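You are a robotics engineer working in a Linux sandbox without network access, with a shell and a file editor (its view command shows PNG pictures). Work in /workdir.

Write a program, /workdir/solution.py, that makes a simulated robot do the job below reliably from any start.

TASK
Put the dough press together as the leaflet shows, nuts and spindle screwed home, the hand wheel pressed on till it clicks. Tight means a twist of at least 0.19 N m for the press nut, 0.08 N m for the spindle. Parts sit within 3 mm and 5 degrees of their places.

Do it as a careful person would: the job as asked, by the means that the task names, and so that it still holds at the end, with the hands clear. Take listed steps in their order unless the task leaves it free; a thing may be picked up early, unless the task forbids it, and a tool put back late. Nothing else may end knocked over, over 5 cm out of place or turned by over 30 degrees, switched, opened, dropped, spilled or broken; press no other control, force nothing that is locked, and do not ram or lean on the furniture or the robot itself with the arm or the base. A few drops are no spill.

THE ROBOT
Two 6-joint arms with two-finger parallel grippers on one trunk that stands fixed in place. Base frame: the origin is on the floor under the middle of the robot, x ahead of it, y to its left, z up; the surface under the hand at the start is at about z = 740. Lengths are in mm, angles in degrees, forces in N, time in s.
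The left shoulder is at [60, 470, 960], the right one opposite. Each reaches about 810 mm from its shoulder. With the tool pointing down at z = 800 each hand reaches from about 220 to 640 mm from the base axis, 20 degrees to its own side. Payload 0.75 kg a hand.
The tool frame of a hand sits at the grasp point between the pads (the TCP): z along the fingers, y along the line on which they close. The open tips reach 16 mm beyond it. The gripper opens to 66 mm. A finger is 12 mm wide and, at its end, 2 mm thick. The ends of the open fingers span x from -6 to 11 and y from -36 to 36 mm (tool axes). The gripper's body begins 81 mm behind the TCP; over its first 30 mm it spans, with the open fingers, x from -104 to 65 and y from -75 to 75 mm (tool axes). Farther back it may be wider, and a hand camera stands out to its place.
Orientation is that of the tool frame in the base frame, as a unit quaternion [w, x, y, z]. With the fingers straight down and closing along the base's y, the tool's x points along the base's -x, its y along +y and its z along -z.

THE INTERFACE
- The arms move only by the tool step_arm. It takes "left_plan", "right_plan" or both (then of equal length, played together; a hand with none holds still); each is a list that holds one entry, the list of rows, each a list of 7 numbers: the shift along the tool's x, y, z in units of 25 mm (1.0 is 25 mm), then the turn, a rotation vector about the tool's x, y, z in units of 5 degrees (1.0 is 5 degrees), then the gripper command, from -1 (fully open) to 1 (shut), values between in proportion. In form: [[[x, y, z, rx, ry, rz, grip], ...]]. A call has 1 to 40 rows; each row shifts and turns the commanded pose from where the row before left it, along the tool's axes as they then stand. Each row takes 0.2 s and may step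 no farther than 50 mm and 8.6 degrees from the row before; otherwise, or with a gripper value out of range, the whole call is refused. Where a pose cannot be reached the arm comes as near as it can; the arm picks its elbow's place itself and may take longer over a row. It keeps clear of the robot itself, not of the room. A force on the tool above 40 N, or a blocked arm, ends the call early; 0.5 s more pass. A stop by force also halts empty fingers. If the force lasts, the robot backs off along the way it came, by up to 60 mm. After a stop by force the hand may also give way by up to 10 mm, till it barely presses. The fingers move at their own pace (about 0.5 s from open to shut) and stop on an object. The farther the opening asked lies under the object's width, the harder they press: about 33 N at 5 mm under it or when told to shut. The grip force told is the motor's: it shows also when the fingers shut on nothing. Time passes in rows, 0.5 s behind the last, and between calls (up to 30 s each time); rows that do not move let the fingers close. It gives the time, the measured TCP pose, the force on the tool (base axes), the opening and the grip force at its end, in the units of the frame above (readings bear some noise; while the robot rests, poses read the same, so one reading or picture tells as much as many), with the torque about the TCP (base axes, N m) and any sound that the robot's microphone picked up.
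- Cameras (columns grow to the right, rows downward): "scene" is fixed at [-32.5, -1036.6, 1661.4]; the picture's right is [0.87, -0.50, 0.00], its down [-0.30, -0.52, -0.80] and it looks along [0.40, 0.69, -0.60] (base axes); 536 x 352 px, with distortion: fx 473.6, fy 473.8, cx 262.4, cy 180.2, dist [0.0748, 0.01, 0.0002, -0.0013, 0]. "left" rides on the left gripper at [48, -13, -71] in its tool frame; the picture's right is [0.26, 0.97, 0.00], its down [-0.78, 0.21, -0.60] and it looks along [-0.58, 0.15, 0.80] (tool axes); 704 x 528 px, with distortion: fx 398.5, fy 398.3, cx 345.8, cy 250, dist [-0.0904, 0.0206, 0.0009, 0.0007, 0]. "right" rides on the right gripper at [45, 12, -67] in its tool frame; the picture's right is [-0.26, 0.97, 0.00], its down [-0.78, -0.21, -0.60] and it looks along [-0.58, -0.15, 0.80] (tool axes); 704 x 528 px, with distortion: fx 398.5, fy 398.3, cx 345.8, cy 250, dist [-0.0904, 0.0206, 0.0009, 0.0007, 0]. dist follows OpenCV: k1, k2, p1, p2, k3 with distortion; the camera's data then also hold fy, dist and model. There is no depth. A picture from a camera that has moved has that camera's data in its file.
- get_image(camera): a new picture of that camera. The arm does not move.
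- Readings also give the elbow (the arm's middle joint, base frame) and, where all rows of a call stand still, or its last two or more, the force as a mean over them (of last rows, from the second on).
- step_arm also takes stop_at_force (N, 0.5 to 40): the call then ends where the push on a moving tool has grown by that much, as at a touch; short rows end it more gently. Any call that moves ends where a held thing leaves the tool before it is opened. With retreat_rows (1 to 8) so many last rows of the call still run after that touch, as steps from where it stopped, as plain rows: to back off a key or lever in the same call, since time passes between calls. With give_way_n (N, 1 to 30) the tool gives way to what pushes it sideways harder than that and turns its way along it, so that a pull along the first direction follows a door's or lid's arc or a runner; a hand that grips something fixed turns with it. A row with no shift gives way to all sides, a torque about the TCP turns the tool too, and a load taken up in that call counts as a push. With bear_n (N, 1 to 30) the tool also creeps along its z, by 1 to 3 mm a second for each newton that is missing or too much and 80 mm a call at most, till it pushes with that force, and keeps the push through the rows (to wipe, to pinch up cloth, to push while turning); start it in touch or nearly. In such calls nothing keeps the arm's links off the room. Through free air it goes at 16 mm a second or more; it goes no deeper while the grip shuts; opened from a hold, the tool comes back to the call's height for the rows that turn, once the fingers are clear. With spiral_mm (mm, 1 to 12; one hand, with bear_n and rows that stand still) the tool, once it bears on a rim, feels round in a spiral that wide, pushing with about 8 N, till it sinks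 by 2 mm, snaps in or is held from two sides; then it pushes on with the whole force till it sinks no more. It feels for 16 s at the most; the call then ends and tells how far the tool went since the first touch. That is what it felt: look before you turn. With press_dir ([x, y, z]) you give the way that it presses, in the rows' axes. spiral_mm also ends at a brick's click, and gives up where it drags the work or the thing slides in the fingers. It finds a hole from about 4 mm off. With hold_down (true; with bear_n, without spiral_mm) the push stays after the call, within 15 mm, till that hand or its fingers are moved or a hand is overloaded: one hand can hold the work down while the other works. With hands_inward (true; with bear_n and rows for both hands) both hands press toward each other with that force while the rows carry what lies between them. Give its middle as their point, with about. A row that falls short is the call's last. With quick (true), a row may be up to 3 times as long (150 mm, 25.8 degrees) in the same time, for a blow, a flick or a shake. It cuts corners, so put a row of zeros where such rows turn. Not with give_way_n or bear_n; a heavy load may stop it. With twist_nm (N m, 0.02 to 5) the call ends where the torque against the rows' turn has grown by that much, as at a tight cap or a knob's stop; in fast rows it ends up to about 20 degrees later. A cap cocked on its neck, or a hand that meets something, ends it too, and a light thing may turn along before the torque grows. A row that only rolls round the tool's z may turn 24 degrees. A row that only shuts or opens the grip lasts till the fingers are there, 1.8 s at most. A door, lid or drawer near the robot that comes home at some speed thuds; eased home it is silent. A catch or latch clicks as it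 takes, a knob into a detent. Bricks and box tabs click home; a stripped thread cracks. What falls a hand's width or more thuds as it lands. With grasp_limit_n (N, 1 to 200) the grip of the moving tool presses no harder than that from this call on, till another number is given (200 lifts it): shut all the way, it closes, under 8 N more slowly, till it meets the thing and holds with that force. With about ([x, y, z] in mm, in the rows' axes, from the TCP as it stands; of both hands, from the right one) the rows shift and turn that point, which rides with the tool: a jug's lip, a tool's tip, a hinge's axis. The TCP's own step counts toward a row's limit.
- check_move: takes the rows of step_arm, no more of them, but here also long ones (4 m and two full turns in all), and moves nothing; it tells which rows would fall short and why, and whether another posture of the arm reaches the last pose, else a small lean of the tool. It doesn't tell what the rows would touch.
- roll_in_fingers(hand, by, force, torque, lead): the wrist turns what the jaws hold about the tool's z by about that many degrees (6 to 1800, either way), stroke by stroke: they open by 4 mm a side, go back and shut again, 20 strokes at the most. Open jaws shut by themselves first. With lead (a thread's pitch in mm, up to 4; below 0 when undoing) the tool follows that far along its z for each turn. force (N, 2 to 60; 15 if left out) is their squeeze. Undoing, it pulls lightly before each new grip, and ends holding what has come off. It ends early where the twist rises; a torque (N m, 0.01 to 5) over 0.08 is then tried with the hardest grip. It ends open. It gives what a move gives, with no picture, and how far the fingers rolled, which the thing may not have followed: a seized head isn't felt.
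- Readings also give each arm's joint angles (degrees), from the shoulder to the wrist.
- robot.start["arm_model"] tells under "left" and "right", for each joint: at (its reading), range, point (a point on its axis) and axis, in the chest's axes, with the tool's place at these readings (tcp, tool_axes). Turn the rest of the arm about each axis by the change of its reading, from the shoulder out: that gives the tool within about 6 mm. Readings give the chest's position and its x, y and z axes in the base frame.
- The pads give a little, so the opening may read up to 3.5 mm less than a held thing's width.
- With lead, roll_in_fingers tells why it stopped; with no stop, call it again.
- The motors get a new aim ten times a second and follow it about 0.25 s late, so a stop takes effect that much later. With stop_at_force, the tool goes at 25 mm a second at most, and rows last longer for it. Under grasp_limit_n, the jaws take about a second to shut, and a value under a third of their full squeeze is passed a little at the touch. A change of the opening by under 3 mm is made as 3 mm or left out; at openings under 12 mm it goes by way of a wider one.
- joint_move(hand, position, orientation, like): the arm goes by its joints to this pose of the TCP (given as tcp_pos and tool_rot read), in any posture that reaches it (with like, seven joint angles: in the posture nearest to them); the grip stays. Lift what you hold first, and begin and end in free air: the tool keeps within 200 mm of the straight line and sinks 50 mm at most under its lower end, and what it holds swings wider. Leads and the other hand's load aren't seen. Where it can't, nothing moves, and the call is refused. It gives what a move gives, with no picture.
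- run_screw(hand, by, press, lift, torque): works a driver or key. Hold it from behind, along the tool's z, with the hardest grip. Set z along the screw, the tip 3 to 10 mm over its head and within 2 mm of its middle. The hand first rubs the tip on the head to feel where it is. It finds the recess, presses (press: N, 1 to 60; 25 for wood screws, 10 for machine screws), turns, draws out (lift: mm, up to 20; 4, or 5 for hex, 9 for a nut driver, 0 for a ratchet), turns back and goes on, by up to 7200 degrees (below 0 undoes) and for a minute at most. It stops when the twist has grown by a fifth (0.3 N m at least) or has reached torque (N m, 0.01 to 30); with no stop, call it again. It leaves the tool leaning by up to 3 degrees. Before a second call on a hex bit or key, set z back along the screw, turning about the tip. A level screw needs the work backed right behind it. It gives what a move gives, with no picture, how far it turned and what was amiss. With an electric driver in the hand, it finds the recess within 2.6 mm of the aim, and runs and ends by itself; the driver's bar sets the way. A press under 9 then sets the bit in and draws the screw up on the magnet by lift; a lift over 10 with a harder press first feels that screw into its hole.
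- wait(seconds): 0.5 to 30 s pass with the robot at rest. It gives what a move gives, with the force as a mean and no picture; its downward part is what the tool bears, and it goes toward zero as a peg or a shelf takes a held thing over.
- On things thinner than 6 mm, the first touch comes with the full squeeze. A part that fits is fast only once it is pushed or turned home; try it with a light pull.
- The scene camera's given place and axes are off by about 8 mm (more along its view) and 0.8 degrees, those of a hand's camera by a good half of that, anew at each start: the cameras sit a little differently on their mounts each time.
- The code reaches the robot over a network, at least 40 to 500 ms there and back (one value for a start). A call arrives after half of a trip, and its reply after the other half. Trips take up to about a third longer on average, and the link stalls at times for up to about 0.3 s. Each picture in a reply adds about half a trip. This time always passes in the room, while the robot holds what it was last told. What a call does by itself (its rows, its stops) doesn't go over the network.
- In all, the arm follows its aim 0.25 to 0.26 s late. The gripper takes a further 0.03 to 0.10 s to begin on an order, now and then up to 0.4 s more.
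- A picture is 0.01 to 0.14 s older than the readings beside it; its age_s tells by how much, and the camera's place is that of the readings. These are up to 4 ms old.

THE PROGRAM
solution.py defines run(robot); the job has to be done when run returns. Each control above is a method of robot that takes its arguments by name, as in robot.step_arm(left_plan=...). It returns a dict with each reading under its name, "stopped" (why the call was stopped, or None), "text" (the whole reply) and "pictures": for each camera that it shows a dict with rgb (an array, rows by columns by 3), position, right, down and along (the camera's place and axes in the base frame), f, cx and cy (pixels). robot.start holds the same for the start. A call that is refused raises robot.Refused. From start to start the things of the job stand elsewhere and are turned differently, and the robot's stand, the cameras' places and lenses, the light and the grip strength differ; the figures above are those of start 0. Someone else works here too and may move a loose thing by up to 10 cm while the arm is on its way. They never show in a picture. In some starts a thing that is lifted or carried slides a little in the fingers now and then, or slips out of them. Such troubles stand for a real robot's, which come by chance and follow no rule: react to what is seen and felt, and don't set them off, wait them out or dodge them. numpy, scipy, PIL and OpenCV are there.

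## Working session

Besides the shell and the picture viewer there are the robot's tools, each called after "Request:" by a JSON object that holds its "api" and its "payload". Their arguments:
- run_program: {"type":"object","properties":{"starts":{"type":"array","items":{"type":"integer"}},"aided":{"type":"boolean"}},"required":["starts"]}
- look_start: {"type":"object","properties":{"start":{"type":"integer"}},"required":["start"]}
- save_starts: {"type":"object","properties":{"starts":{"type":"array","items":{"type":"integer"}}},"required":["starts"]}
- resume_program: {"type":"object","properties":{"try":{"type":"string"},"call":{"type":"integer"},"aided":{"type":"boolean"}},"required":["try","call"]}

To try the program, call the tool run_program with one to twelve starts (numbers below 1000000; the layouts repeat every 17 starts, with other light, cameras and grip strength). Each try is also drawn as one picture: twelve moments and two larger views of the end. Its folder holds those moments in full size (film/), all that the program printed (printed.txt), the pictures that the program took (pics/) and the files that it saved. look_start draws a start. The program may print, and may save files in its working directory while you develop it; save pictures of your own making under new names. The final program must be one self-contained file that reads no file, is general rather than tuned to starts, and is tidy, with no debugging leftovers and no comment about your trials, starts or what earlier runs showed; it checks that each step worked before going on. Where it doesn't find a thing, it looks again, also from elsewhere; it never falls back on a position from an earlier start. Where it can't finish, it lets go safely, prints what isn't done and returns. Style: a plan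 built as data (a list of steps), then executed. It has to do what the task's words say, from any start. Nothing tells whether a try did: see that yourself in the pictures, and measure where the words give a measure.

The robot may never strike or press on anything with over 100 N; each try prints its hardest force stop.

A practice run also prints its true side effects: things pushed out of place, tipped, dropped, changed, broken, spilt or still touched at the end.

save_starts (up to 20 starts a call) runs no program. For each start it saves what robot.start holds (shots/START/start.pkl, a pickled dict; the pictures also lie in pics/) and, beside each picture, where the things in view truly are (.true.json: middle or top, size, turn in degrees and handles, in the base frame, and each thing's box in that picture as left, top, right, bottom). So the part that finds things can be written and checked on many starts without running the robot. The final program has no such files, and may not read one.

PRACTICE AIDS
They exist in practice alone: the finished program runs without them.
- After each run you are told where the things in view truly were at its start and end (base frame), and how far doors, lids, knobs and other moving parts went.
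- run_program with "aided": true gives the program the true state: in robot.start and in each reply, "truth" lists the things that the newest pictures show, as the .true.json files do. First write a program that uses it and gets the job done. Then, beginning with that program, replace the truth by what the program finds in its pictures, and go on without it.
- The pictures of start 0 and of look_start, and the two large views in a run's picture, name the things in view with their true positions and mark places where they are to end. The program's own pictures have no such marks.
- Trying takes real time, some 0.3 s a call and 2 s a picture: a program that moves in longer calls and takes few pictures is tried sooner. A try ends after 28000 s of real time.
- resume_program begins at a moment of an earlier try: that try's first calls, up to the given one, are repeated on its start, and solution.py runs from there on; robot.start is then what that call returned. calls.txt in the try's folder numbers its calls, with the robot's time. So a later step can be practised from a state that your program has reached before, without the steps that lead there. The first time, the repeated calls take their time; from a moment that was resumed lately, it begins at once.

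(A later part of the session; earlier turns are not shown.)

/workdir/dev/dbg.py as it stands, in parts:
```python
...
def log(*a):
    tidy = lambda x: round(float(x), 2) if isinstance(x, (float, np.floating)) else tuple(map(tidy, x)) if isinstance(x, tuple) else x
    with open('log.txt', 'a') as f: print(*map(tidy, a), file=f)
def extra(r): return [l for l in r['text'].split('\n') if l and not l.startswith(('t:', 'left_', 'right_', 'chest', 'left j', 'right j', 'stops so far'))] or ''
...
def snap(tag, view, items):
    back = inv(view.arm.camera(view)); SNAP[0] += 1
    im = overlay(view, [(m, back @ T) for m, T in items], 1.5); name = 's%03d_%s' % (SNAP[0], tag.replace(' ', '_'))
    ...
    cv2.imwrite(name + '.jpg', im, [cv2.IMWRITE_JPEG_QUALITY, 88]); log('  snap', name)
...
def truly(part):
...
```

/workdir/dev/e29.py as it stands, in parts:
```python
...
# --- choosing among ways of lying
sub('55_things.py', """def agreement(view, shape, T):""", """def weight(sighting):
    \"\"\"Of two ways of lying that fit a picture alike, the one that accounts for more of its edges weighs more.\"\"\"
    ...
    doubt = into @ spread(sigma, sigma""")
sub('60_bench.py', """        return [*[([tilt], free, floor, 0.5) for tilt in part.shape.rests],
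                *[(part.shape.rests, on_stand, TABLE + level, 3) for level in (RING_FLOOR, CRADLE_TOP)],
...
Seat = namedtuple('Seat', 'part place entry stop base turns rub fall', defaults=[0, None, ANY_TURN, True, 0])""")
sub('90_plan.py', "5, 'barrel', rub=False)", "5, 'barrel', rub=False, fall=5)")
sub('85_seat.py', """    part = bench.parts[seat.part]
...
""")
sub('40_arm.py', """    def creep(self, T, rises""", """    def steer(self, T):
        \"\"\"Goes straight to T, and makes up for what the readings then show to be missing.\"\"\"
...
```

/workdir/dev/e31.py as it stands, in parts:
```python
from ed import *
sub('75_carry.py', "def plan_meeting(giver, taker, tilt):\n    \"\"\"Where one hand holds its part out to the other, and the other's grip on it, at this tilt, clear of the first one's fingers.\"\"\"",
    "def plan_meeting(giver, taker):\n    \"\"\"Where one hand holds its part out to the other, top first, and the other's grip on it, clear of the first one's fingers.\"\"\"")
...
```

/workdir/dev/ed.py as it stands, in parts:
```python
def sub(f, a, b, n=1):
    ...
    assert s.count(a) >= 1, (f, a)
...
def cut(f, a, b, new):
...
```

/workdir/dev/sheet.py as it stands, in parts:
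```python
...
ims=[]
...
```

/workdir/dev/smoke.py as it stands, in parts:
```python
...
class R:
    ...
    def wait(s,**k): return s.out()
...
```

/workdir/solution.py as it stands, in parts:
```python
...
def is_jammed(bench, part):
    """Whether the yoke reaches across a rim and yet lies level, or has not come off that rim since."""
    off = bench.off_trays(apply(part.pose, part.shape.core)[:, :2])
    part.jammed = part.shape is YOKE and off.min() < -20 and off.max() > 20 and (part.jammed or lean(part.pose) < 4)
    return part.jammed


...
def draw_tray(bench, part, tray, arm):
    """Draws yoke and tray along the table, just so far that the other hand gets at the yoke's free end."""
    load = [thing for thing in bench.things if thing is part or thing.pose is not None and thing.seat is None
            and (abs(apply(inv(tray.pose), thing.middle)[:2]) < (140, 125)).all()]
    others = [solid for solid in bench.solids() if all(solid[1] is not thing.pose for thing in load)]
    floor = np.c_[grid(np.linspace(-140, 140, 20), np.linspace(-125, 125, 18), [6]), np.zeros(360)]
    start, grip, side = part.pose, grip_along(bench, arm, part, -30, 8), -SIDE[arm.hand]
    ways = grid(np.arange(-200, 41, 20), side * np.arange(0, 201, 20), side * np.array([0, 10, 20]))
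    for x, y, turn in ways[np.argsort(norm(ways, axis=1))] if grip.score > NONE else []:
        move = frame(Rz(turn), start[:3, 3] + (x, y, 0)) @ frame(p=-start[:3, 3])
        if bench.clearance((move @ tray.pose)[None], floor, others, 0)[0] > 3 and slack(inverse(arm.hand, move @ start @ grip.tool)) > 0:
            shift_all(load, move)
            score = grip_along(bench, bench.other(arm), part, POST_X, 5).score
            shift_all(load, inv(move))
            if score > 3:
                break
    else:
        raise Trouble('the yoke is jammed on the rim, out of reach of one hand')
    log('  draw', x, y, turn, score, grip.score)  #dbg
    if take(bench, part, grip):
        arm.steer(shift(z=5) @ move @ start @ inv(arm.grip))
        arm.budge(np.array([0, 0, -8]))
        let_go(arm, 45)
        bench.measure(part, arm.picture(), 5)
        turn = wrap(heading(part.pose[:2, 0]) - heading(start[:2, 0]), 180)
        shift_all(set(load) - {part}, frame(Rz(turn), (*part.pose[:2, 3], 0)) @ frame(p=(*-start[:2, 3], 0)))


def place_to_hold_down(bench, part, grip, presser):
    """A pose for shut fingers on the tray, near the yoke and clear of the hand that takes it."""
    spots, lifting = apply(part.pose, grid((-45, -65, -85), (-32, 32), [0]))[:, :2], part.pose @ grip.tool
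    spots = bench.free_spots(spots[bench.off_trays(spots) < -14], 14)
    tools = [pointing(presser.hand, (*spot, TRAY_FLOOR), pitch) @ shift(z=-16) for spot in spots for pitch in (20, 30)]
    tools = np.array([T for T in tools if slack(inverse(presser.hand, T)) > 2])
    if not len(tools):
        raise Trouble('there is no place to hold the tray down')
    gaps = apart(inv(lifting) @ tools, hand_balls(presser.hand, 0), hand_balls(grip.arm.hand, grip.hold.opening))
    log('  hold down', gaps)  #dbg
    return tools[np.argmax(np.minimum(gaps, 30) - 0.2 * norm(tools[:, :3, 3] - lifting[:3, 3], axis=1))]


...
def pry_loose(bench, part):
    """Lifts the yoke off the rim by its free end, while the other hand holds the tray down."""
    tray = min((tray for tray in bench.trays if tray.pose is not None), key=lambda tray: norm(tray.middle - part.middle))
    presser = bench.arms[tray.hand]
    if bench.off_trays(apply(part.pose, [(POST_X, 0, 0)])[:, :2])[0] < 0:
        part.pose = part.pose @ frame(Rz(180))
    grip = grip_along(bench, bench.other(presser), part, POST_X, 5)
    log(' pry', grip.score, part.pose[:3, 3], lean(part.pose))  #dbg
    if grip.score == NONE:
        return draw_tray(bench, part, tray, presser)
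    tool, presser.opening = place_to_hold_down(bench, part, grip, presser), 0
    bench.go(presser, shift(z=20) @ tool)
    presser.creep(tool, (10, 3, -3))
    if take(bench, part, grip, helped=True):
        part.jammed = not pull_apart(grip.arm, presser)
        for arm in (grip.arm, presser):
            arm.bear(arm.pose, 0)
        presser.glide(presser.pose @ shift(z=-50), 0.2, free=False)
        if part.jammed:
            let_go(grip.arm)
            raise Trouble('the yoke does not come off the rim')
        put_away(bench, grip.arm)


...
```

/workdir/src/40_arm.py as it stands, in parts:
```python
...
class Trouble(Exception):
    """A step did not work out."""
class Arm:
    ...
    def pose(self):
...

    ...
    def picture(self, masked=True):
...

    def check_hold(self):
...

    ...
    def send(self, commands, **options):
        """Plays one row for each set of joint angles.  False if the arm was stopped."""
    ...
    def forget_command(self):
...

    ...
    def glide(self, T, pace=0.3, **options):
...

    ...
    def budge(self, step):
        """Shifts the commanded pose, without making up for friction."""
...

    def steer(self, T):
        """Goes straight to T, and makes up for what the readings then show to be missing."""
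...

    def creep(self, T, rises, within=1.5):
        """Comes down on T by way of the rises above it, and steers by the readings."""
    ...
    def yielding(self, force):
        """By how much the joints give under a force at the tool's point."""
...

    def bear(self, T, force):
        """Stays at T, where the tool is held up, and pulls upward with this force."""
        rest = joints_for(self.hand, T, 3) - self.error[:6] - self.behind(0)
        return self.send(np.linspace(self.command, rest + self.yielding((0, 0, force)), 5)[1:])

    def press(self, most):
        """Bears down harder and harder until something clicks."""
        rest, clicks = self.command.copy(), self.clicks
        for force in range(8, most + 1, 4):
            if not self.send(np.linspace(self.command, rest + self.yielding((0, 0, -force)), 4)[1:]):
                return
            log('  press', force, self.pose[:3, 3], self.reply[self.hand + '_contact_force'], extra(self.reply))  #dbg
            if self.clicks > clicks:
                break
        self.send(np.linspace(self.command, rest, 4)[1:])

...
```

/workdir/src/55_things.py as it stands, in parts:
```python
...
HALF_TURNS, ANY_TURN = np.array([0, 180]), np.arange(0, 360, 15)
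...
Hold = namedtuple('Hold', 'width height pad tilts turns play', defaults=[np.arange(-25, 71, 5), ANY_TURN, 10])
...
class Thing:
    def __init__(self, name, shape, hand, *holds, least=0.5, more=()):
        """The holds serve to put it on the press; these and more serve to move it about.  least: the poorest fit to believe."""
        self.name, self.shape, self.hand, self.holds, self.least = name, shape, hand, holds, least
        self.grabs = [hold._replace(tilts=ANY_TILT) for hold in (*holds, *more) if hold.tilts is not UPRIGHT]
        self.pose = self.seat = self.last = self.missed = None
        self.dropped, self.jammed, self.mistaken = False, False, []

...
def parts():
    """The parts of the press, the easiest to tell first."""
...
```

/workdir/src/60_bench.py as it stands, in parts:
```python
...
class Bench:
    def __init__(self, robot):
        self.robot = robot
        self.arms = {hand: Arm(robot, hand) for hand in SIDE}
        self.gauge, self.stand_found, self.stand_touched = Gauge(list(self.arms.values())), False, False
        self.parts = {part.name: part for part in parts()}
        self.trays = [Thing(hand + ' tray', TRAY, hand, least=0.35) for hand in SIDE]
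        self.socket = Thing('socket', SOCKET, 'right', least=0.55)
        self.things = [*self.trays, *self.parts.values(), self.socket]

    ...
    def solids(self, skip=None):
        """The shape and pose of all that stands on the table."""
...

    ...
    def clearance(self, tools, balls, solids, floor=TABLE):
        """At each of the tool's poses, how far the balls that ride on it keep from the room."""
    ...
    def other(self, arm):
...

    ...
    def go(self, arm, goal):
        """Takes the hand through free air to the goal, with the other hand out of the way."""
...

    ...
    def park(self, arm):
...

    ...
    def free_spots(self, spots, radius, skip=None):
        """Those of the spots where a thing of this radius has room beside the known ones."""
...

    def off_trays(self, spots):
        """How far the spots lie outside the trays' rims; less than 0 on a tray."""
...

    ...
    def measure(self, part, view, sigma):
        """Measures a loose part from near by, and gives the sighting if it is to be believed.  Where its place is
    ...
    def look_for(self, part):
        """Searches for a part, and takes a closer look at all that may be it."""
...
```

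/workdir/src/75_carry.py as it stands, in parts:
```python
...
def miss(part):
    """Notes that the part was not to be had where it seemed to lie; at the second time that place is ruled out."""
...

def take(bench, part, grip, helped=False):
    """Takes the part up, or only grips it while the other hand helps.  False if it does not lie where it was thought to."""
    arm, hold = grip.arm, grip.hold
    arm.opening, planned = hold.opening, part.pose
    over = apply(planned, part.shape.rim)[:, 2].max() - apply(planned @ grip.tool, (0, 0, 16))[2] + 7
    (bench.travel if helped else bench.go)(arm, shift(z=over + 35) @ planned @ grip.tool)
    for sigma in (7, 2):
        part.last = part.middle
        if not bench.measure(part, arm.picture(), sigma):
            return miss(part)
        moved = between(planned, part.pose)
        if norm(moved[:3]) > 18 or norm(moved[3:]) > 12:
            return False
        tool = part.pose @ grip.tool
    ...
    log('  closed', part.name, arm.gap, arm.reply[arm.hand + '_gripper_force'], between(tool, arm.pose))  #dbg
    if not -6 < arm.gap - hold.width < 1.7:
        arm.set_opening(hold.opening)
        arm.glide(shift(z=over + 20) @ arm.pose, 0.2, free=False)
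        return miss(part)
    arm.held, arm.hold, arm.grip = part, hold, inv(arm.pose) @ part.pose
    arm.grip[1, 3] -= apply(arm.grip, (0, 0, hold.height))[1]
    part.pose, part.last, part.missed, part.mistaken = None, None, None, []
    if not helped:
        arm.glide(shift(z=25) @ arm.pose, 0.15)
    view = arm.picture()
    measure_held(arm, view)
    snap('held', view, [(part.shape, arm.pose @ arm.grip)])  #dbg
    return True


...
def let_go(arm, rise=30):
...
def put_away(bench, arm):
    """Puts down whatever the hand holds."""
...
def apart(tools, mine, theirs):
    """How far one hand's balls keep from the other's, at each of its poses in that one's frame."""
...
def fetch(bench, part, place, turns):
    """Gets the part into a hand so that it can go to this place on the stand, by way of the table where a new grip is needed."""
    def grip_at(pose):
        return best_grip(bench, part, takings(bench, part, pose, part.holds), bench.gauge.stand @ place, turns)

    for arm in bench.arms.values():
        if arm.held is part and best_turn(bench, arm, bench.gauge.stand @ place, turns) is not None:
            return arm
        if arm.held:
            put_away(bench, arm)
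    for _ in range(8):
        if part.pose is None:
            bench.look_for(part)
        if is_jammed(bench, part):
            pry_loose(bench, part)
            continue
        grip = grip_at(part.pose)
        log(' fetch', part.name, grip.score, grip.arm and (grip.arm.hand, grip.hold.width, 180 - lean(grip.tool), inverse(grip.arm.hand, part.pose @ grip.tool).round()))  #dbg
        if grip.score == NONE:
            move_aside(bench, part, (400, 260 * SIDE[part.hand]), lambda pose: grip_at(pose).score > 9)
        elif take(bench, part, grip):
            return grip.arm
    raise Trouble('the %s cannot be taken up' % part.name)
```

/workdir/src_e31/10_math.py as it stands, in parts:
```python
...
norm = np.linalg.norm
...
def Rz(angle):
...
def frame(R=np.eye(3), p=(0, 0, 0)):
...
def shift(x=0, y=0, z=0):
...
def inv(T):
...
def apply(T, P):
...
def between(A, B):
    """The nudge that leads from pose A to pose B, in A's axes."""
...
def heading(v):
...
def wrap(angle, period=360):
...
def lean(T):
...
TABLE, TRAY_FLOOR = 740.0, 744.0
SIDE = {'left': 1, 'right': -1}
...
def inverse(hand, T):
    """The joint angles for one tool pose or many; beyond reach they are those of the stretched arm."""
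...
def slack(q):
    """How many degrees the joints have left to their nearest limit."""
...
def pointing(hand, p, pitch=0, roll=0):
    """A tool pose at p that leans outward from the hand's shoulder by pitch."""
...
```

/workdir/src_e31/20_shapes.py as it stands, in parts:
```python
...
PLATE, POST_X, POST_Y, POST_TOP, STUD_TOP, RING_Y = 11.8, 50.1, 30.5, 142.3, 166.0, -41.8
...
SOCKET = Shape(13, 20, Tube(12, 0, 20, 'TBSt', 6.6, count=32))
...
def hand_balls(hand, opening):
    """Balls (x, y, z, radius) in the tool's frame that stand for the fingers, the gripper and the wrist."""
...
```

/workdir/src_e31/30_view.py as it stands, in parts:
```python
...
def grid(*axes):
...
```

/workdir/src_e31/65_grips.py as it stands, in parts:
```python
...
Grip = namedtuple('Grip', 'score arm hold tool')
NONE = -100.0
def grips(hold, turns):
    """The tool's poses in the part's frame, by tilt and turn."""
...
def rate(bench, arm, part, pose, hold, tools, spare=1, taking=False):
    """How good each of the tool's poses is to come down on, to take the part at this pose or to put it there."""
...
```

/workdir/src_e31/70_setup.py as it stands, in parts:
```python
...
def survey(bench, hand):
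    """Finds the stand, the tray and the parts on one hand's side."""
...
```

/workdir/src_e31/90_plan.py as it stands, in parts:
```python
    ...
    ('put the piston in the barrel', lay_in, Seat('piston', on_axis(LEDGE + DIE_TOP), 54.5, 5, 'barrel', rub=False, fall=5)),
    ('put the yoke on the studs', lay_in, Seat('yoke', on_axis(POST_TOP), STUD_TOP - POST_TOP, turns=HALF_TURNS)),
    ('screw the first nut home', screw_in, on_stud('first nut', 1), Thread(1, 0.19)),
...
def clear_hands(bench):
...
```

```bash
cd /workdir; cp -r src src_e35; cat > src/77_pry.py <<'EOF'


# ---------------------------------------------------------------- a yoke that is jammed on its tray's rim

def is_jammed(bench, yoke):
    """Whether the yoke reaches across a rim and yet lies level, or has not come off that rim since."""
    off = bench.off_trays(apply(yoke.pose, yoke.shape.core)[:, :2])
    yoke.jammed = off.min() < -20 and off.max() > 20 and (yoke.jammed or lean(yoke.pose) < 4)
    return yoke.jammed


def load_of(bench, tray):
    """The tray and all that lies on it."""
    return [thing for thing in bench.things if thing.pose is not None and thing.seat is None
            and (thing.jammed or (abs(apply(inv(tray.pose), thing.middle)[:2]) < (140, 125)).all())]


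def shift_all(things, move):
    for thing in things:
        thing.pose = move @ thing.pose


def rate_moved(bench, arm, part, hold, along=0, load=(), move=np.eye(4)):
    """How good each grip is, so far along the part's x, once the load has made this move."""
    shift_all(load, move)
    scores = rate(bench, arm, part, part.pose, hold, shift(x=along) @ grips(hold, hold.turns), 0, True)
    shift_all(load, inv(move))
    return scores


def top_grip(arm, hold, along, scores):
    return Grip(scores.max(), arm, hold, shift(x=along) @ grips(hold, hold.turns)[np.unravel_index(scores.argmax(), scores.shape)])


def draw(bench, handle, grip, move):
    """Draws a tray along the table by something that is fast to it."""
    arm, goal = grip.arm, move @ handle.pose
    bench.park(bench.other(arm))
    if not take(bench, handle, grip, lift=False):
        return False
    arm.steer(shift(z=5) @ goal @ inv(arm.grip))
    arm.budge(np.array([0, 0, -8]))
    let_go(arm, 45)
    return True


def draw_within_reach(bench, yoke, tray):
    """Draws yoke and tray just so far that the other hand gets at the yoke's free end."""
    arm, load, side = bench.arms[tray.hand], load_of(bench, tray), -SIDE[tray.hand]
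    others = [solid for solid in bench.solids() if all(solid[1] is not thing.pose for thing in load)]
    floor = np.c_[grid(np.linspace(-140, 140, 20), np.linspace(-125, 125, 18), [6]), np.zeros(360)]
    grip, middle = top_grip(arm, yoke.holds[0], -30, rate_moved(bench, arm, yoke, yoke.holds[0], -30)), yoke.pose[:3, 3].copy()
    ways = grid(np.arange(-200, 41, 20), side * np.arange(0, 201, 20), side * np.array([0, 10, 20]))
    for x, y, turn in ways[np.argsort(norm(ways, axis=1))] if grip.score > NONE else []:
        move = frame(Rz(turn), middle + (x, y, 0)) @ frame(p=-middle)
        if bench.clearance((move @ tray.pose)[None], floor, others, 0)[0] > 3 and slack(inverse(arm.hand, move @ yoke.pose @ grip.tool)) > 0 \
                and rate_moved(bench, bench.other(arm), yoke, AT_END, POST_X, load, move).max() > 3:
            log('  draw', x, y, turn, grip.score)  #dbg
            tray.home = tray.pose if tray.home is None else tray.home
            return draw(bench, yoke, grip, move)
    raise Trouble('the yoke is jammed on the rim, out of reach of one hand')


def place_to_hold_down(bench, yoke, grip, presser):
    """A pose for shut fingers on the tray, near the yoke and clear of the hand that takes it."""
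    spots, lifting = apply(yoke.pose, grid((-45, -65, -85), (-32, 32), [0]))[:, :2], yoke.pose @ grip.tool
    spots = bench.free_spots(spots[bench.off_trays(spots) < -14], 14)
    tools = [pointing(presser.hand, (*spot, TRAY_FLOOR), pitch) @ shift(z=-16) for spot in spots for pitch in (20, 30)]
    tools = np.array([T for T in tools if slack(inverse(presser.hand, T)) > 2])
    if not len(tools):
        raise Trouble('there is no place to hold the tray down')
    gaps = apart(inv(lifting) @ tools, hand_balls(presser.hand, 0), hand_balls(grip.arm.hand, grip.hold.opening))
    log('  hold down', gaps)  #dbg
    return tools[np.argmax(np.minimum(gaps, 30) - 0.2 * norm(tools[:, :3, 3] - lifting[:3, 3], axis=1))]


def pull_apart(lifter, presser):
    """One hand bears down and the other pulls up, for as long as its pads hold well.  True if it comes away."""
    arms = lifter, presser
    levels = [arm.pose[2, 3] for arm in arms]
    for _ in range(7):
        steady = presser.bear(-23) and lifter.bear(16)
        reply = lifter.robot.wait(seconds=10 if steady else 0.5)
        for arm in arms:
            arm.take(reply)
        rise, tipping = (arm.pose[2, 3] - level for arm, level in zip(arms, levels))
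        snap('pry', lifter.picture(), [])  #dbg
        log('  pry', reply['t'], rise, tipping, [reply[arm.hand + '_contact_force'] for arm in arms], lifter.gap, truly(lifter.held), extra(reply))  #dbg
        if reply['stopped'] or not steady:
            for arm in arms:
                arm.forget_command()
        if reply['stopped'] or not steady or rise > 25 or tipping > 5:
            break
    lifter.check_hold()
    return rise - 3 * max(tipping, 0) > 20


def pry(bench, yoke, grip, presser):
    """Lifts the yoke by its free end, while the other hand holds the tray down."""
    tool, lifter, presser.opening = place_to_hold_down(bench, yoke, grip, presser), grip.arm, 0
    bench.go(presser, shift(z=20) @ tool)
    presser.creep(tool, (10, 3, -1))
    away = False
    if take(bench, yoke, grip, lift=False):
        yoke.dropped, away = True, pull_apart(lifter, presser)
        if not away:
            lifter.bear(0)
            let_go(lifter, 45)
    presser.bear(0)
    presser.glide(presser.pose @ shift(z=-50), 0.2, free=False)
    if away:
        put_away(bench, lifter)


def free_yoke(bench):
    """Works the yoke off the tray's rim, if it is stuck on it."""
    yoke = bench.parts['yoke']
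    tray, arm = bench.trays[yoke.hand == 'right'], bench.arms[yoke.hand]
    if any(one.held for one in bench.arms.values()):
        clear_hands(bench)
    for _ in range(12):
        if yoke.pose is None:
            bench.look_for(yoke)
        if tray.pose is None or not is_jammed(bench, yoke):
            return
        if bench.off_trays(apply(yoke.pose, [(POST_X, 0, 0)])[:, :2])[0] < 0:
            yoke.pose = yoke.pose @ frame(Rz(180))
        start, load = yoke.pose, set(load_of(bench, tray)) - {yoke}
        grip = top_grip(bench.other(arm), AT_END, POST_X, rate_moved(bench, bench.other(arm), yoke, AT_END, POST_X))
        log(' free', grip.score, yoke.pose[:3, 3], lean(yoke.pose))  #dbg
        if grip.score == NONE:
            draw_within_reach(bench, yoke, tray)
        else:
            pry(bench, yoke, grip, arm)
        if yoke.jammed and yoke.pose is not None:
            bench.measure(yoke, (arm if grip.score == NONE else grip.arm).picture(), 5)
            turn = wrap(heading(yoke.pose[:2, 0]) - heading(start[:2, 0]), 180)
            shift_all(load, frame(Rz(turn), (*yoke.pose[:2, 3], 0)) @ frame(p=(*-start[:2, 3], 0)))
    raise Trouble('the yoke does not come off the rim')


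def put_tray_back(bench, hand):
    """Draws the tray by its socket to where it stood, if it was moved."""
    tray, socket, arm = bench.trays[hand == 'right'], bench.socket, bench.arms[hand]
    for _ in range(3):
        if tray.home is None or socket.pose is None or norm(between(tray.home, tray.pose)) < 30:
            return
        load, move, hold = load_of(bench, tray), tray.home @ inv(tray.pose), socket.holds[0]
        grip = top_grip(arm, hold, 0, np.minimum(rate_moved(bench, arm, socket, hold), rate_moved(bench, arm, socket, hold, 0, load, move)))
        log(' back', grip.score, between(tray.home, tray.pose))  #dbg
        if grip.score > NONE and draw(bench, socket, grip, move):
            shift_all(set(load) - {socket}, move)
        survey(bench, hand)
EOF
cd dev; python - <<'EOF'
from ed import *
sub('77_pry.py', """    if away:
        put_away(bench, lifter)
""", """    if away:
        put_away(bench, lifter)
        yoke.jammed = False
""")
sub('77_pry.py', """def is_jammed(bench, yoke):""", """AT_END = Hold(26, 5, (3.5, 11), turns=HALF_TURNS)


def is_jammed(bench, yoke):""")
sub('75_carry.py', """        if is_jammed(bench, part):
            pry_loose(bench, part)
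            continue
""", "")
sub('75_carry.py', '''def take(bench, part, grip, helped=False):
    """Takes the part up, or only grips it while the other hand helps.  False if it does not lie where it was thought to."""''',
'''def take(bench, part, grip, lift=True):
    """Takes the part up, or only grips it and lets the other hand be.  False if it does not lie where it was thought to."""''')
sub('75_carry.py', "(bench.travel if helped else bench.go)", "(bench.go if lift else bench.travel)")
sub('75_carry.py', "    if not helped:\n", "    if lift:\n")
sub('55_things.py', "self.pose = self.seat = self.last = self.missed = None", "self.pose = self.seat = self.last = self.missed = self.home = None")
sub('60_bench.py', "Thing('socket', SOCKET, 'right', least=0.55)", "Thing('socket', SOCKET, 'right', Hold(24, 13, (3.5, 11)), least=0.55)")
cut('40_arm.py', "    def bear(self, T, force):", "    def press(self, most):", '''    def bear(self, force):
        """Brings the upward pull of a tool that is held fast to this force, by small steps.  False if the arm was stopped."""
        start = self.pose
        for _ in range(7):
            missing = self.reply[self.hand + '_contact_force'] + np.array([0, 0, force])
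            log('   bear', self.hand, force, missing)  #dbg
            if norm(missing * (0.4, 0.4, 1)) < 2.5 or norm(self.miss(start)) > 20:
                break
            step = self.yielding(missing * min(0.9, 7 / norm(missing)))
            if not self.send(np.linspace(self.command, self.command + step, 4)[1:]):
                return False
        return True

''')
sub('90_plan.py', "    ('put the yoke on the studs',", """    ('free the yoke if it is stuck', free_yoke),
    ('put its tray back', put_tray_back, 'right'),
    ('put the yoke on the studs',""")
EOF
cat ed.py; cd ..; grep -n "def bear" -A16 src/40_arm.py; STOP=13 python dev/build.py 026_start64 10; python dev/smoke.py
```

```text
def sub(f, a, b, n=1):
    p = '/workdir/src/' + f.removesuffix('.py') + '.py'; s = open(p).read()
    assert s.count(a) >= 1, (f, a)
    open(p, 'w').write(s.replace(a, b) if n == 0 else s.replace(a, b, n))
def cut(f, a, b, new):
    p = '/workdir/src/' + f.removesuffix('.py') + '.py'; s = open(p).read()
    i = s.index(a); j = len(s) if b is None else s.index(b, i)
    open(p, 'w').write(s[:i] + new + s[j:])
181:    def bear(self, force):
182-        """Brings the upward pull of a tool that is held fast to this force, by small steps.  False if the arm was stopped."""
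183-        start = self.pose
184-        for _ in range(7):
185-            missing = self.reply[self.hand + '_contact_force'] + np.array([0, 0, force])
186-            log('   bear', self.hand, force, missing)  #dbg
187-            if norm(missing * (0.4, 0.4, 1)) < 2.5 or norm(self.miss(start)) > 20:
188-                break
189-            step = self.yielding(missing * min(0.9, 7 / norm(missing)))
190-            if not self.send(np.linspace(self.command, self.command + step, 4)[1:]):
191-                return False
192-        return True
193-
194-    def press(self, most):
195-        """Bears down harder and harder until something clicks."""
196-        rest, clicks = self.command.copy(), self.clicks
197-        for force in range(8, most + 1, 4):
/workdir/runs/026_start64 calls 290
2429 lines
unused: ['sys']
unused methods: []
Trying to free the yoke if it is stuck: the yoke is nowhere to be seen
Trying to lay the ribbon die in its ring: the ribbon die cannot be taken up
Trying to lay the noodle die in the cradle: the noodle die is nowhere to be seen
Not done: lay the noodle die in the cradle; lay the ribbon die in its ring; set the barrel on the die; put the piston in the barrel; free the yoke if it is stuck; put its tray back; put the yoke on the studs; screw the first nut home; screw the second nut home; screw the spindle home; press the hand wheel on
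```

Request:
{"api": "resume_program", "payload": {"try": "026_start64", "call": 290, "aided": true}}

```text
start 64: the program ran to its end; ended at 1329 s after 333 calls; force stops 0; side effects: none; picture: runs/036_start64/film.png
truly, at the start (base frame, mm): press stand middle [411.0, -28.0, 823.0], turned -68.0 degrees; ribbon die middle [450.0, 304.0, 752.0], turned 111.0 degrees; noodle die middle [488.0, 188.0, 752.0], turned -1.0 degrees; press barrel middle [595.0, 271.0, 773.0], turned -29.0 degrees; piston middle [396.0, 203.0, 776.0], turned 41.0 degrees; yoke middle [605.0, -167.0, 755.0], turned -92.0 degrees; press nut middle [412.0, -229.0, 751.0], turned -53.0 degrees; press nut middle [271.0, -241.0, 747.0], turned -91.0 degrees; spindle middle [524.0, -380.0, 754.0], turned 145.0 degrees; hand wheel middle [505.0, -303.0, 752.0], turned 113.0 degrees; yoke tray middle [516.0, -280.0, 752.0], turned -92.0 degrees; barrel tray middle [509.0, 231.0, 747.0], turned -89.0 degrees
truly, at the end (base frame, mm): press stand middle [294.0, 31.0, 823.0], turned 166.0 degrees; ribbon die middle [305.0, 70.0, 762.0], turned -14.0 degrees; noodle die middle [287.0, 1.0, 803.0], turned 47.0 degrees; press barrel middle [287.0, 1.0, 835.0], turned -56.0 degrees; piston middle [287.0, 1.0, 843.0], turned 14.0 degrees; yoke middle [541.0, -39.0, 763.0], turned -74.0 degrees; press nut middle [381.0, -168.0, 751.0], turned -32.0 degrees; press nut middle [271.0, -241.0, 747.0], turned -91.0 degrees; spindle middle [542.0, -256.0, 754.0], turned 92.0 degrees; hand wheel middle [495.0, -203.0, 752.0], turned 134.0 degrees; teal t-shirt middle [466.0, 545.0, 775.0], its own corners (two of the hem, then the upper outer ends) [[532.0, 541.0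, 741.0], [474.0, 540.0, 741.0], [431.0, 640.0, 741.0], [521.0, 467.0, 746.0]], the middle of its top edge [379.0, 546.0, 748.0], 19% lying open; blue tea towel middle [490.0, -626.0, 761.0], its own corners [[480.0, -572.0, 741.0], [561.0, -721.0, 741.0], [509.0, -716.0, 757.0], [394.0, -517.0, 741.0]], 23% lying open; barrel tray middle [517.0, 232.0, 747.0], turned -87.0 degrees; orange dish cloth middle [235.0, -721.0, 752.0], its own corners [[193.0, -702.0, 741.0], [156.0, -744.0, 740.0], [329.0, -819.0, 741.0], [309.0, -644.0, 741.0]], 46% lying open; yoke tray middle [496.0, -178.0, 752.0], turned -71.0 degrees
Trying to free the yoke if it is stuck: the yoke slipped out of the fingers
Trying to free the yoke if it is stuck: the yoke slipped out of the fingers
Trying to free the yoke if it is stuck: the yoke slipped out of the fingers
Trying to free the yoke if it is stuck: the yoke is jammed on the rim, out of reach of one hand
Trying to free the yoke if it is stuck: the yoke is jammed on the rim, out of reach of one hand
Not done: free the yoke if it is stuck; put its tray back; put the yoke on the studs; screw the first nut home; screw the second nut home; screw the spindle home; press the hand wheel on
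```

```bash
cd /workdir; grep "bear\|  pry\|TROUBLE\|closed\|  held\| free \|draw\|measured" runs/036_start64/log.txt | cut -c1-170 | head -120
```

```text
=== STEP 10 free the yoke if it is stuck t 532.2 cpu 0.25 calls 293
 free -100.0 [ 602.72 -164.89  743.1 ] 0.08
  draw -100 120 20 2.85
  closed yoke 25.4 29.0 [ 0.65  0.54 -1.13 -0.17 -0.    0.25]
  held yoke 0.79 222.06 [-0.72  0.18  0.06  0.   -0.22  0.16]
 free 3.5 [499.72 -41.4  746.83] 0.44
  closed yoke 25.7 29.6 [-0.43  0.45 -0.77  0.07 -0.41 -0.06]
  held yoke 0.73 169.0 [ 0.47  0.24  0.67 -0.1   0.06 -0.36]
   bear right -23 [  3.2   1.1 -10.7]
   bear right -23 [-4.8 -3.  -6.8]
   bear right -23 [ 8.3  6.3 -2.4]
   bear right -23 [-0.5 -0.6 -0.3]
   bear left 16 [ 5.4 -4.2 20.9]
   bear left 16 [-5.5  6.6 15.2]
   bear left 16 [-10.1  10.2  10.1]
   bear left 16 [-4.9  3.8  3.2]
   bear left 16 [ 15.6 -12.2   2.9]
   bear left 16 [0.2 2.8 2.1]
  pry 622.2 1.34 0.16 [[-0.6, 3.4, -12.6], [3.7, 1.4, 21.8]] 25.7 [([502.0, -41.0, 755.0], -68.0)] 
   bear right -23 [ 3.7  1.4 -1.2]
   bear left 16 [-0.6  3.4  3.4]
   bear left 16 [ 7.3 -8.7  0.3]
   bear left 16 [-3.7  2.4 -1.6]
  pry 636.0 3.09 0.68 [[-0.5, -0.1, -18.2], [2.1, 1.1, 21.6]] 25.7 [([506.0, -45.0, 756.0], -69.0)] 
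   bear right -23 [ 2.1  1.1 -1.4]
   bear left 16 [-0.5 -0.1 -2.2]
  pry 647.1 3.09 0.46 [[-0.4, -0.8, -17.4], [2.4, -0.8, 22.3]] 25.7 [([506.0, -45.0, 756.0], -69.0)] 
   bear right -23 [ 2.4 -0.8 -0.7]
   bear left 16 [-0.4 -0.8 -1.4]
  pry 658.2 3.0 0.27 [[0.8, -1.5, -18.5], [2.4, -0.9, 22.3]] 25.7 [([507.0, -45.0, 756.0], -69.0)] 
   bear right -23 [ 2.4 -0.9 -0.7]
   bear left 16 [ 0.8 -1.5 -2.5]
   bear left 16 [-4.9  4.1 -2.2]
   bear left 16 [ 10.7 -10.5  -1.9]
   bear left 16 [ 1.2 -1.7  1.9]
  pry 673.4 3.28 0.15 [[-1.6, 1.3, -14.5], [2.8, -0.6, 23.2]] 25.7 [([506.0, -45.0, 756.0], -69.0)] 
   bear right -23 [ 2.8 -0.6  0.2]
   bear left 16 [-1.6  1.3  1.5]
  pry 684.5 3.48 0.16 [[-2.5, 2.3, -14.5], [2.2, -0.6, 22.3]] 25.7 [([506.0, -45.0, 756.0], -69.0)] 
   bear right -23 [ 2.2 -0.6 -0.7]
   bear left 16 [-2.5  2.3  1.5]
  pry 695.7 3.55 0.26 [[-1.8, 2.5, -14.3], [1.8, -0.2, 22.3]] 25.7 [([506.0, -45.0, 756.0], -69.0)] 
   bear left 0 [ -1.8   2.5 -14.3]
   bear left 0 [ -2.3   0.4 -10.8]
   bear left 0 [ 14.  -13.5  -4. ]
   bear left 0 [-8.8  7.4 -0.7]
   bear left 0 [ 8.2 -7.8 -1.6]
   bear left 0 [-1.7  4.5  2.7]
   bear left 0 [  8.7 -11.5   0.7]
   bear right 0 [ 1.8 -0.2 22.3]
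   bear right 0 [-4.3 -3.4 18.2]
   bear right 0 [-12.1 -10.   11. ]
   bear right 0 [-2.8 -3.3  6.3]
   bear right 0 [8.4 8.6 1.8]
   bear right 0 [-1.6 -1.1 -0.3]
  measured yoke [510.06 -38.46 756.71] 1 (0.74, 0.95, 1.7, 225.7) truly [([507.0, -45.0, 756.0], -69.0)]
 free 3.0 [509.86 -38.56 746.86] 1.27
  measured yoke [512.53 -37.39 756.05] 1 (0.75, 0.95, 1.69, 221.57) truly [([509.0, -44.0, 756.0], -69.0)]
  measured yoke [512.37 -37.08 756.66] 1 (0.75, 0.95, 1.7, 189.35) truly [([509.0, -44.0, 756.0], -69.0)]
  closed yoke 25.7 29.4 [ 0.43 -0.21  0.62  0.17  0.24 -0.44]
  held yoke 0.74 168.05 [ 0.29  0.2   0.33 -0.09  0.07 -0.04]
   bear right -23 [ 0.1  0.7 -8.8]
   bear right -23 [ 4.4  1.6 -9.4]
   bear right -23 [ 4.1  3.6 -3.6]
   bear right -23 [1.1 1.2 1.8]
   bear left 16 [ 1.1  1.  20.2]
   bear left 16 [-7.2  7.5 15.6]
   bear left 16 [ 0.5 -0.7  6.7]
   bear left 16 [-5.8  7.1  2. ]
   bear left 16 [-1.5  0.  -0.5]
  pry 777.4 1.83 0.06 [[1.4, -2.6, -16.0], [-1.1, -0.9, 24.4]] 25.7 [([510.0, -44.0, 756.0], -69.0)] 
   bear right -23 [-1.1 -0.9  1.4]
   bear left 16 [ 1.4 -2.6  0. ]
  pry 788.5 2.13 0.05 [[1.5, -1.7, -14.4], [-1.4, -0.7, 24.1]] 25.7 [([510.0, -44.0, 757.0], -69.0)] 
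   bear right -23 [-1.4 -0.7  1.1]
   bear left 16 [ 1.5 -1.7  1.6]
  pry 799.6 2.43 -0.01 [[0.8, -0.2, -14.0], [-4.1, -2.9, 23.5]] 25.7 [([510.0, -44.0, 757.0], -69.0)] 
   bear right -23 [-4.1 -2.9  0.5]
   bear left 16 [ 0.8 -0.2  2. ]
  pry 810.9 2.7 0.02 [[1.4, -1.1, -14.2], [-1.9, -1.9, 24.0]] 25.7 [([510.0, -44.0, 757.0], -69.0)] 
   bear right -23 [-1.9 -1.9  1. ]
   bear left 16 [ 1.4 -1.1  1.8]
  pry 822.0 3.19 0.02 [[0.7, -0.5, -13.0], [-1.7, -0.8, 23.5]] 25.7 [([510.0, -44.0, 758.0], -69.0)] 
   bear right -23 [-1.7 -0.8  0.5]
   bear left 16 [ 0.7 -0.5  3. ]
   bear left 16 [-0.6  1.1  2. ]
  pry 834.4 3.84 0.03 [[-1.0, 1.0, -14.1], [-0.1, -0.6, 24.9]] 25.7 [([510.0, -44.0, 758.0], -69.0)] 
   bear right -23 [-0.1 -0.6  1.9]
   bear left 16 [-1.   1.   1.9]
  pry 845.5 4.34 -0.1 [[-0.7, 0.7, -14.6], [0.0, 0.5, 24.4]] 25.7 [([510.0, -44.0, 758.0], -69.0)] 
   bear left 0 [ -0.7   0.7 -14.6]
   bear left 0 [ 11.8 -11.7  -8.6]
   bear left 0 [-1.8  1.1 -5.2]
   bear left 0 [ 0.4 -1.8 -3.4]
   bear left 0 [-1.7  3.5 -0.2]
   bear right 0 [ 0.   0.5 24.4]
   bear right 0 [-0.5  1.  18.9]
   bear right 0 [-9.6 -6.9 12.5]
   bear right 0 [-8.9 -6.5  6.5]
   bear right 0 [2.4 0.2 3. ]
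   bear right 0 [ 1.5  2.1 -0.7]
  measured yoke [514.85 -38.44 758.8 ] 1 (0.76, 0.94, 1.7, 229.46) truly [([511.0, -44.0, 758.0], -69.0)]
 free 2.91 [514.69 -38.57 748.95] 1.2
  measured yoke [516.02 -37.49 757.68] 1 (0.77, 0.95, 1.72, 222.05) truly [([512.0, -44.0, 758.0], -69.0)]
  measured yoke [515.93 -37.32 758.22] 2 (0.73, 0.94, 1.67, 192.59) truly [([512.0, -44.0, 758.0], -69.0)]
  closed yoke 25.7 28.9 [ 0.7  -0.47  1.39 -0.02 -0.3   0.26]
  held yoke 0.73 168.77 [ 0.8  -0.15  0.58  0.6  -0.08 -0.14]
   bear right -23 [ 5.5  4.1 -9.1]
   bear right -23 [-6.6 -5.6 -4.5]
   bear right -23 [ 1.9  0.2 -3.9]
   bear right -23 [ 0.9  2.6 -0.1]
   bear left 16 [-13.7  10.7  19.8]
   bear left 16 [-4.4  4.7 14. ]
   bear left 16 [ 3.2 -1.9  8.5]
   bear left 16 [-11.6   9.8   4.5]
   bear left 16 [-10.6   8.7   1.5]
   bear left 16 [12.3 -9.4 -1.4]
   bear left 16 [-2.2  3.8  6.7]
  pry 928.4 2.03 0.18 [[6.0, -6.1, -16.6], [-0.1, 2.3, 26.1]] 25.7 [([508.0, -44.0, 758.0], -69.0)] 
   bear right -23 [-0.1  2.3  3.1]
```

```bash
cd /workdir; grep "  pry\|TROUBLE\|closed\|  held\| free \|draw\|measured" runs/036_start64/log.txt | cut -c1-150 | sed -n '32,100p'; grep -B12 "TROUBLE the yoke slipped" runs/036_start64/log.txt | grep "bear\|TROUBLE" | cut -c1-100
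```

```text
  measured yoke [515.93 -37.32 758.22] 2 (0.73, 0.94, 1.67, 192.59) truly [([512.0, -44.0, 758.0], -69.0)]
  closed yoke 25.7 28.9 [ 0.7  -0.47  1.39 -0.02 -0.3   0.26]
  held yoke 0.73 168.77 [ 0.8  -0.15  0.58  0.6  -0.08 -0.14]
  pry 928.4 2.03 0.18 [[6.0, -6.1, -16.6], [-0.1, 2.3, 26.1]] 25.7 [([508.0, -44.0, 758.0], -69.0)] 
  pry 944.8 3.31 0.08 [[3.7, -2.1, -13.9], [-0.2, -0.5, 24.0]] 25.7 [([506.0, -41.0, 759.0], -68.0)] 
  pry 959.8 5.46 0.19 [[-0.9, 1.4, -16.4], [0.8, -0.5, 23.6]] 25.7 [([510.0, -43.0, 759.0], -69.0)] 
  pry 970.9 5.86 0.19 [[-1.5, -0.9, -15.8], [-0.2, -0.7, 23.2]] 25.7 [([510.0, -43.0, 760.0], -69.0)] 
  pry 982.0 6.46 0.19 [[-0.1, -1.0, -13.5], [1.3, -0.5, 23.0]] 25.7 [([510.0, -43.0, 760.0], -69.0)] 
  pry 994.4 8.12 -0.0 [[-1.7, 2.9, -15.8], [0.3, 0.2, 23.1]] 25.7 [([510.0, -44.0, 760.0], -69.0)] 
  pry 1005.5 9.13 -0.03 [[-1.1, 2.4, -15.5], [-0.7, -1.2, 23.0]] 25.7 [([511.0, -44.0, 760.0], -69.0)] 
  measured yoke [516.23 -38.25 761.58] 3 (0.79, 0.94, 1.73, 197.98) truly [([513.0, -45.0, 761.0], -70.0)]
 free 2.6 [515.66 -38.43 751.74] 3.46
  measured yoke [518.43 -36.67 761.07] 6 (0.79, 0.94, 1.73, 229.01) truly [([515.0, -43.0, 761.0], -70.0)]
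  measured yoke [518.82 -36.57 761.26] 5 (0.73, 0.95, 1.67, 225.9) truly [([515.0, -43.0, 761.0], -70.0)]
  closed yoke 25.7 29.0 [-0.48  0.08 -0.46  0.33 -0.12  0.25]
  held yoke 0.73 165.18 [ 0.95 -0.6   0.12 -0.42 -0.03  0.29]
  pry 1085.9 4.9 0.15 [[-3.1, 5.1, -12.6], [1.0, -2.1, 21.1]] 25.7 [([520.0, -41.0, 761.0], -71.0)] 
    send 3 1090.9 lag [-0.27  2.72 -0.01 -0.55  0.67 -0.2 ] ['stopped in row 3 (left hand): the held thing left the tool; the commanded pose is now th
TROUBLE the yoke slipped out of the fingers
  measured yoke [525.59 -36.58 761.77] 7 (0.8, 0.95, 1.75, 227.31) truly [([523.0, -43.0, 761.0], -71.0)]
 free 6.47 [524.37 -36.36 752.  ] 7.2
  measured yoke [525.99 -36.86 763.06] 7 (0.75, 0.93, 1.68, 156.1) truly [([523.0, -43.0, 761.0], -71.0)]
  measured yoke [525.74 -36.81 762.66] 7 (0.73, 0.92, 1.65, 149.08) truly [([523.0, -43.0, 761.0], -71.0)]
  closed yoke 25.7 29.4 [-1.26 -0.48 -0.54 -0.2  -0.11  0.3 ]
  held yoke 0.69 74.4 [ 1.25 -0.72 -0.47  0.11  0.48  0.42]
  pry 1185.5 32.31 0.1 [[5.7, -2.2, -6.2], [-1.3, -1.2, 18.3]] 0.0 [([527.0, -43.0, 763.0], -74.0)] 
TROUBLE the yoke slipped out of the fingers
    send 22 1187.8 lag [ 30.23  63.77 -36.72  -2.5  -54.45   2.45] ['stopped in row 1 (left hand): the held thing left the tool; the commanded pose is
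  measured yoke [528.98 -35.5  763.27] 12 (0.72, 0.94, 1.66, 230.64) truly [([526.0, -42.0, 763.0], -74.0)]
 free 0.08 [527.13 -36.42 753.64] 12.11
  measured yoke [546.64 -33.11 764.43] 12 (0.75, 0.89, 1.65, 158.87) truly [([544.0, -39.0, 763.0], -75.0)]
  measured yoke [546.53 -33.43 764.12] 12 (0.73, 0.93, 1.66, 144.07) truly [([544.0, -40.0, 763.0], -75.0)]
  closed yoke 25.7 28.8 [ 0.03 -0.24 -1.71 -0.38 -0.37  0.27]
  held yoke 0.69 96.25 [ 0.52 -1.33  0.75 -0.01  1.54  1.44]
    send 3 1278.0 lag [ 0.18  3.04  0.99 -0.85  0.08 -0.01] ['stopped in row 3 (left hand): the held thing left the tool; the commanded pose is now th
TROUBLE the yoke slipped out of the fingers
  measured yoke [542.6  -33.74 755.51] 167 (0.79, 0.95, 1.67, 161.43) truly [([541.0, -39.0, 763.0], -74.0)]
 free -100.0 [544.47 -32.59 765.11] 167.11
TROUBLE the yoke is jammed on the rim, out of reach of one hand
 free -100.0 [544.47 -32.59 765.11] 167.11
TROUBLE the yoke is jammed on the rim, out of reach of one hand
   bear left 16 [10.5 -8.9  1.3]
   bear right -23 [ 1.  -2.1 -1.9]
   bear left 16 [-3.1  5.1  3.4]
   bear left 16 [ 14.4 -13.5  -0.5]
   bear left 16 [-1.2  0.5  5.7]
TROUBLE the yoke slipped out of the fingers
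   bear left 16 [-9.   7.2 15.7]
   bear left 16 [ 0.6  2.3 11.1]
   bear left 16 [-0.7  3.   3.7]
   bear left 16 [ 1.6 -0.6  3.8]
   bear left 16 [-3.5  1.1  1.4]
TROUBLE the yoke slipped out of the fingers
   bear right -23 [-13.2 -13.5   2.3]
   bear right -23 [-0.7 -0.4 -2.4]
   bear left 16 [-17.1   9.7  21.2]
   bear left 16 [-9.7  4.6 15.9]
   bear left 16 [-0.4  5.4 11.1]
   bear left 16 [-4.5  5.9  9.8]
TROUBLE the yoke slipped out of the fingers
```

```bash
cd /workdir/runs/036_start64; ls *.jpg | tr '\n' ' '; H=$(ls *_held.jpg | tail -4); python ../../dev/sheet.py /tmp/a.png 2 0.7 0 $H
```

```text
s001_yoke.jpg s002_yoke.jpg s003_held.jpg s004_yoke.jpg s005_yoke.jpg s006_yoke.jpg s007_held.jpg s008_pry.jpg s009_pry.jpg s010_pry.jpg s011_pry.jpg s012_pry.jpg s013_pry.jpg s014_pry.jpg s015_yoke.jpg s016_yoke.jpg s017_yoke.jpg s018_held.jpg s019_pry.jpg s020_pry.jpg s021_pry.jpg s022_pry.jpg s023_pry.jpg s024_pry.jpg s025_pry.jpg s026_yoke.jpg s027_yoke.jpg s028_yoke.jpg s029_held.jpg s030_pry.jpg s031_pry.jpg s032_pry.jpg s033_pry.jpg s034_pry.jpg s035_pry.jpg s036_pry.jpg s037_yoke.jpg s038_yoke.jpg s039_yoke.jpg s040_held.jpg s041_pry.jpg s042_watch.jpg s043_watch.jpg s044_watch.jpg s045_watch.jpg s046_lookout.jpg s047_yoke.jpg s048_side.jpg s049_yoke.jpg s050_yoke.jpg s051_held.jpg s052_pry.jpg s053_watch.jpg s054_watch.jpg s055_watch.jpg s056_watch.jpg s057_watch.jpg s058_lookout.jpg s059_yoke.jpg s060_side.jpg s061_yoke.jpg s062_yoke.jpg s063_held.jpg s064_watch.jpg s065_watch.jpg s066_watch.jpg s067_watch.jpg s068_lookout.jpg s069_yoke.jpg s070_side.jpg s071_watch.jpg s072_watch.jpg s073_watch.jpg s074_watch.jpg s075_watch.jpg s076_watch.jpg s077_watch.jpg 
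```

View /tmp/a.png

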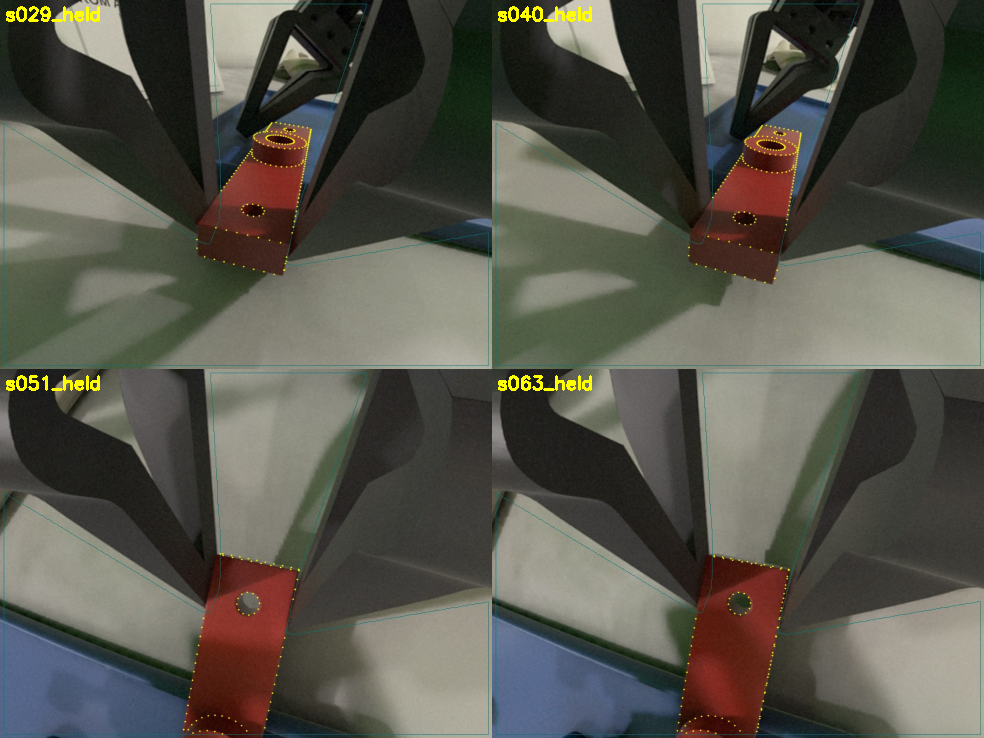

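```bash
cd /workdir/runs/036_start64; python ../../dev/sheet.py /tmp/a.png 3 0.55 0 s019_pry.jpg s025_pry.jpg s030_pry.jpg s036_pry.jpg s041_pry.jpg s052_pry.jpg; grep -n -B22 "held thing left" log.txt | grep "send\|bear" | sed -n 1,30p | cut -c1-110
```

```text
448-   bear left 16 [ 3.  -2.1 20.6]
449-    send 3 1067.2 lag [-0.22  1.87  0.59 -0.87  0.95 -1.04] 
450-   bear left 16 [ 4.7 -1.5 14. ]
451-    send 3 1068.5 lag [ 0.38  2.85  1.3  -1.13  1.4  -1.25] 
452-   bear left 16 [-20.7  16.4   8.4]
453-    send 3 1069.8 lag [-0.45  2.91  0.95 -0.84 -0.31 -1.39] 
454-   bear left 16 [ 4.3 -3.   3.8]
455-    send 3 1071.1 lag [ 0.15  3.45  1.9  -1.38  0.86 -1.58] 
456-   bear left 16 [-9.2  7.9  1.5]
457-    send 3 1072.5 lag [-0.41  3.4   0.95 -1.19  0.69 -1.07] 
458-   bear left 16 [-11.4  10.9   1.8]
459-    send 3 1073.9 lag [-0.59  3.17  0.53 -0.56 -0.52 -0.84] 
460-   bear left 16 [10.5 -8.9  1.3]
461-    send 3 1075.2 lag [-0.01  3.51  1.1  -1.53  1.24 -0.92] 
464-   bear right -23 [ 1.  -2.1 -1.9]
465-   bear left 16 [-3.1  5.1  3.4]
466-    send 3 1087.6 lag [ 0.85  3.72  0.74 -0.14  0.11 -0.76] 
467-   bear left 16 [ 14.4 -13.5  -0.5]
468-    send 3 1088.9 lag [ 1.02  3.95  0.88 -0.8   1.51 -1.23] 
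469-   bear left 16 [-1.2  0.5  5.7]
470:    send 3 1090.9 lag [-0.27  2.72 -0.01 -0.55  0.67 -0.2 ] ['stopped in row 3 (left hand): the held thing
557-   bear right -23 [-1.6 -0.4 -1.7]
558-   bear left 16 [-10.5   7.9  22.2]
559-    send 3 1169.5 lag [-0.75  1.07  0.71 -1.21  0.01 -0.4 ] 
560-   bear left 16 [-9.   7.2 15.7]
561-    send 3 1170.8 lag [-1.33  1.71  0.85 -1.31 -0.37 -0.53] 
562-   bear left 16 [ 0.6  2.3 11.1]
563-    send 3 1172.1 lag [-0.52  2.58  1.49 -1.86  0.27 -1.07] 
564-   bear left 16 [-0.7  3.   3.7]
565-    send 3 1173.4 lag [ 0.51  2.94  1.58 -0.78  0.28 -1.53] 
```

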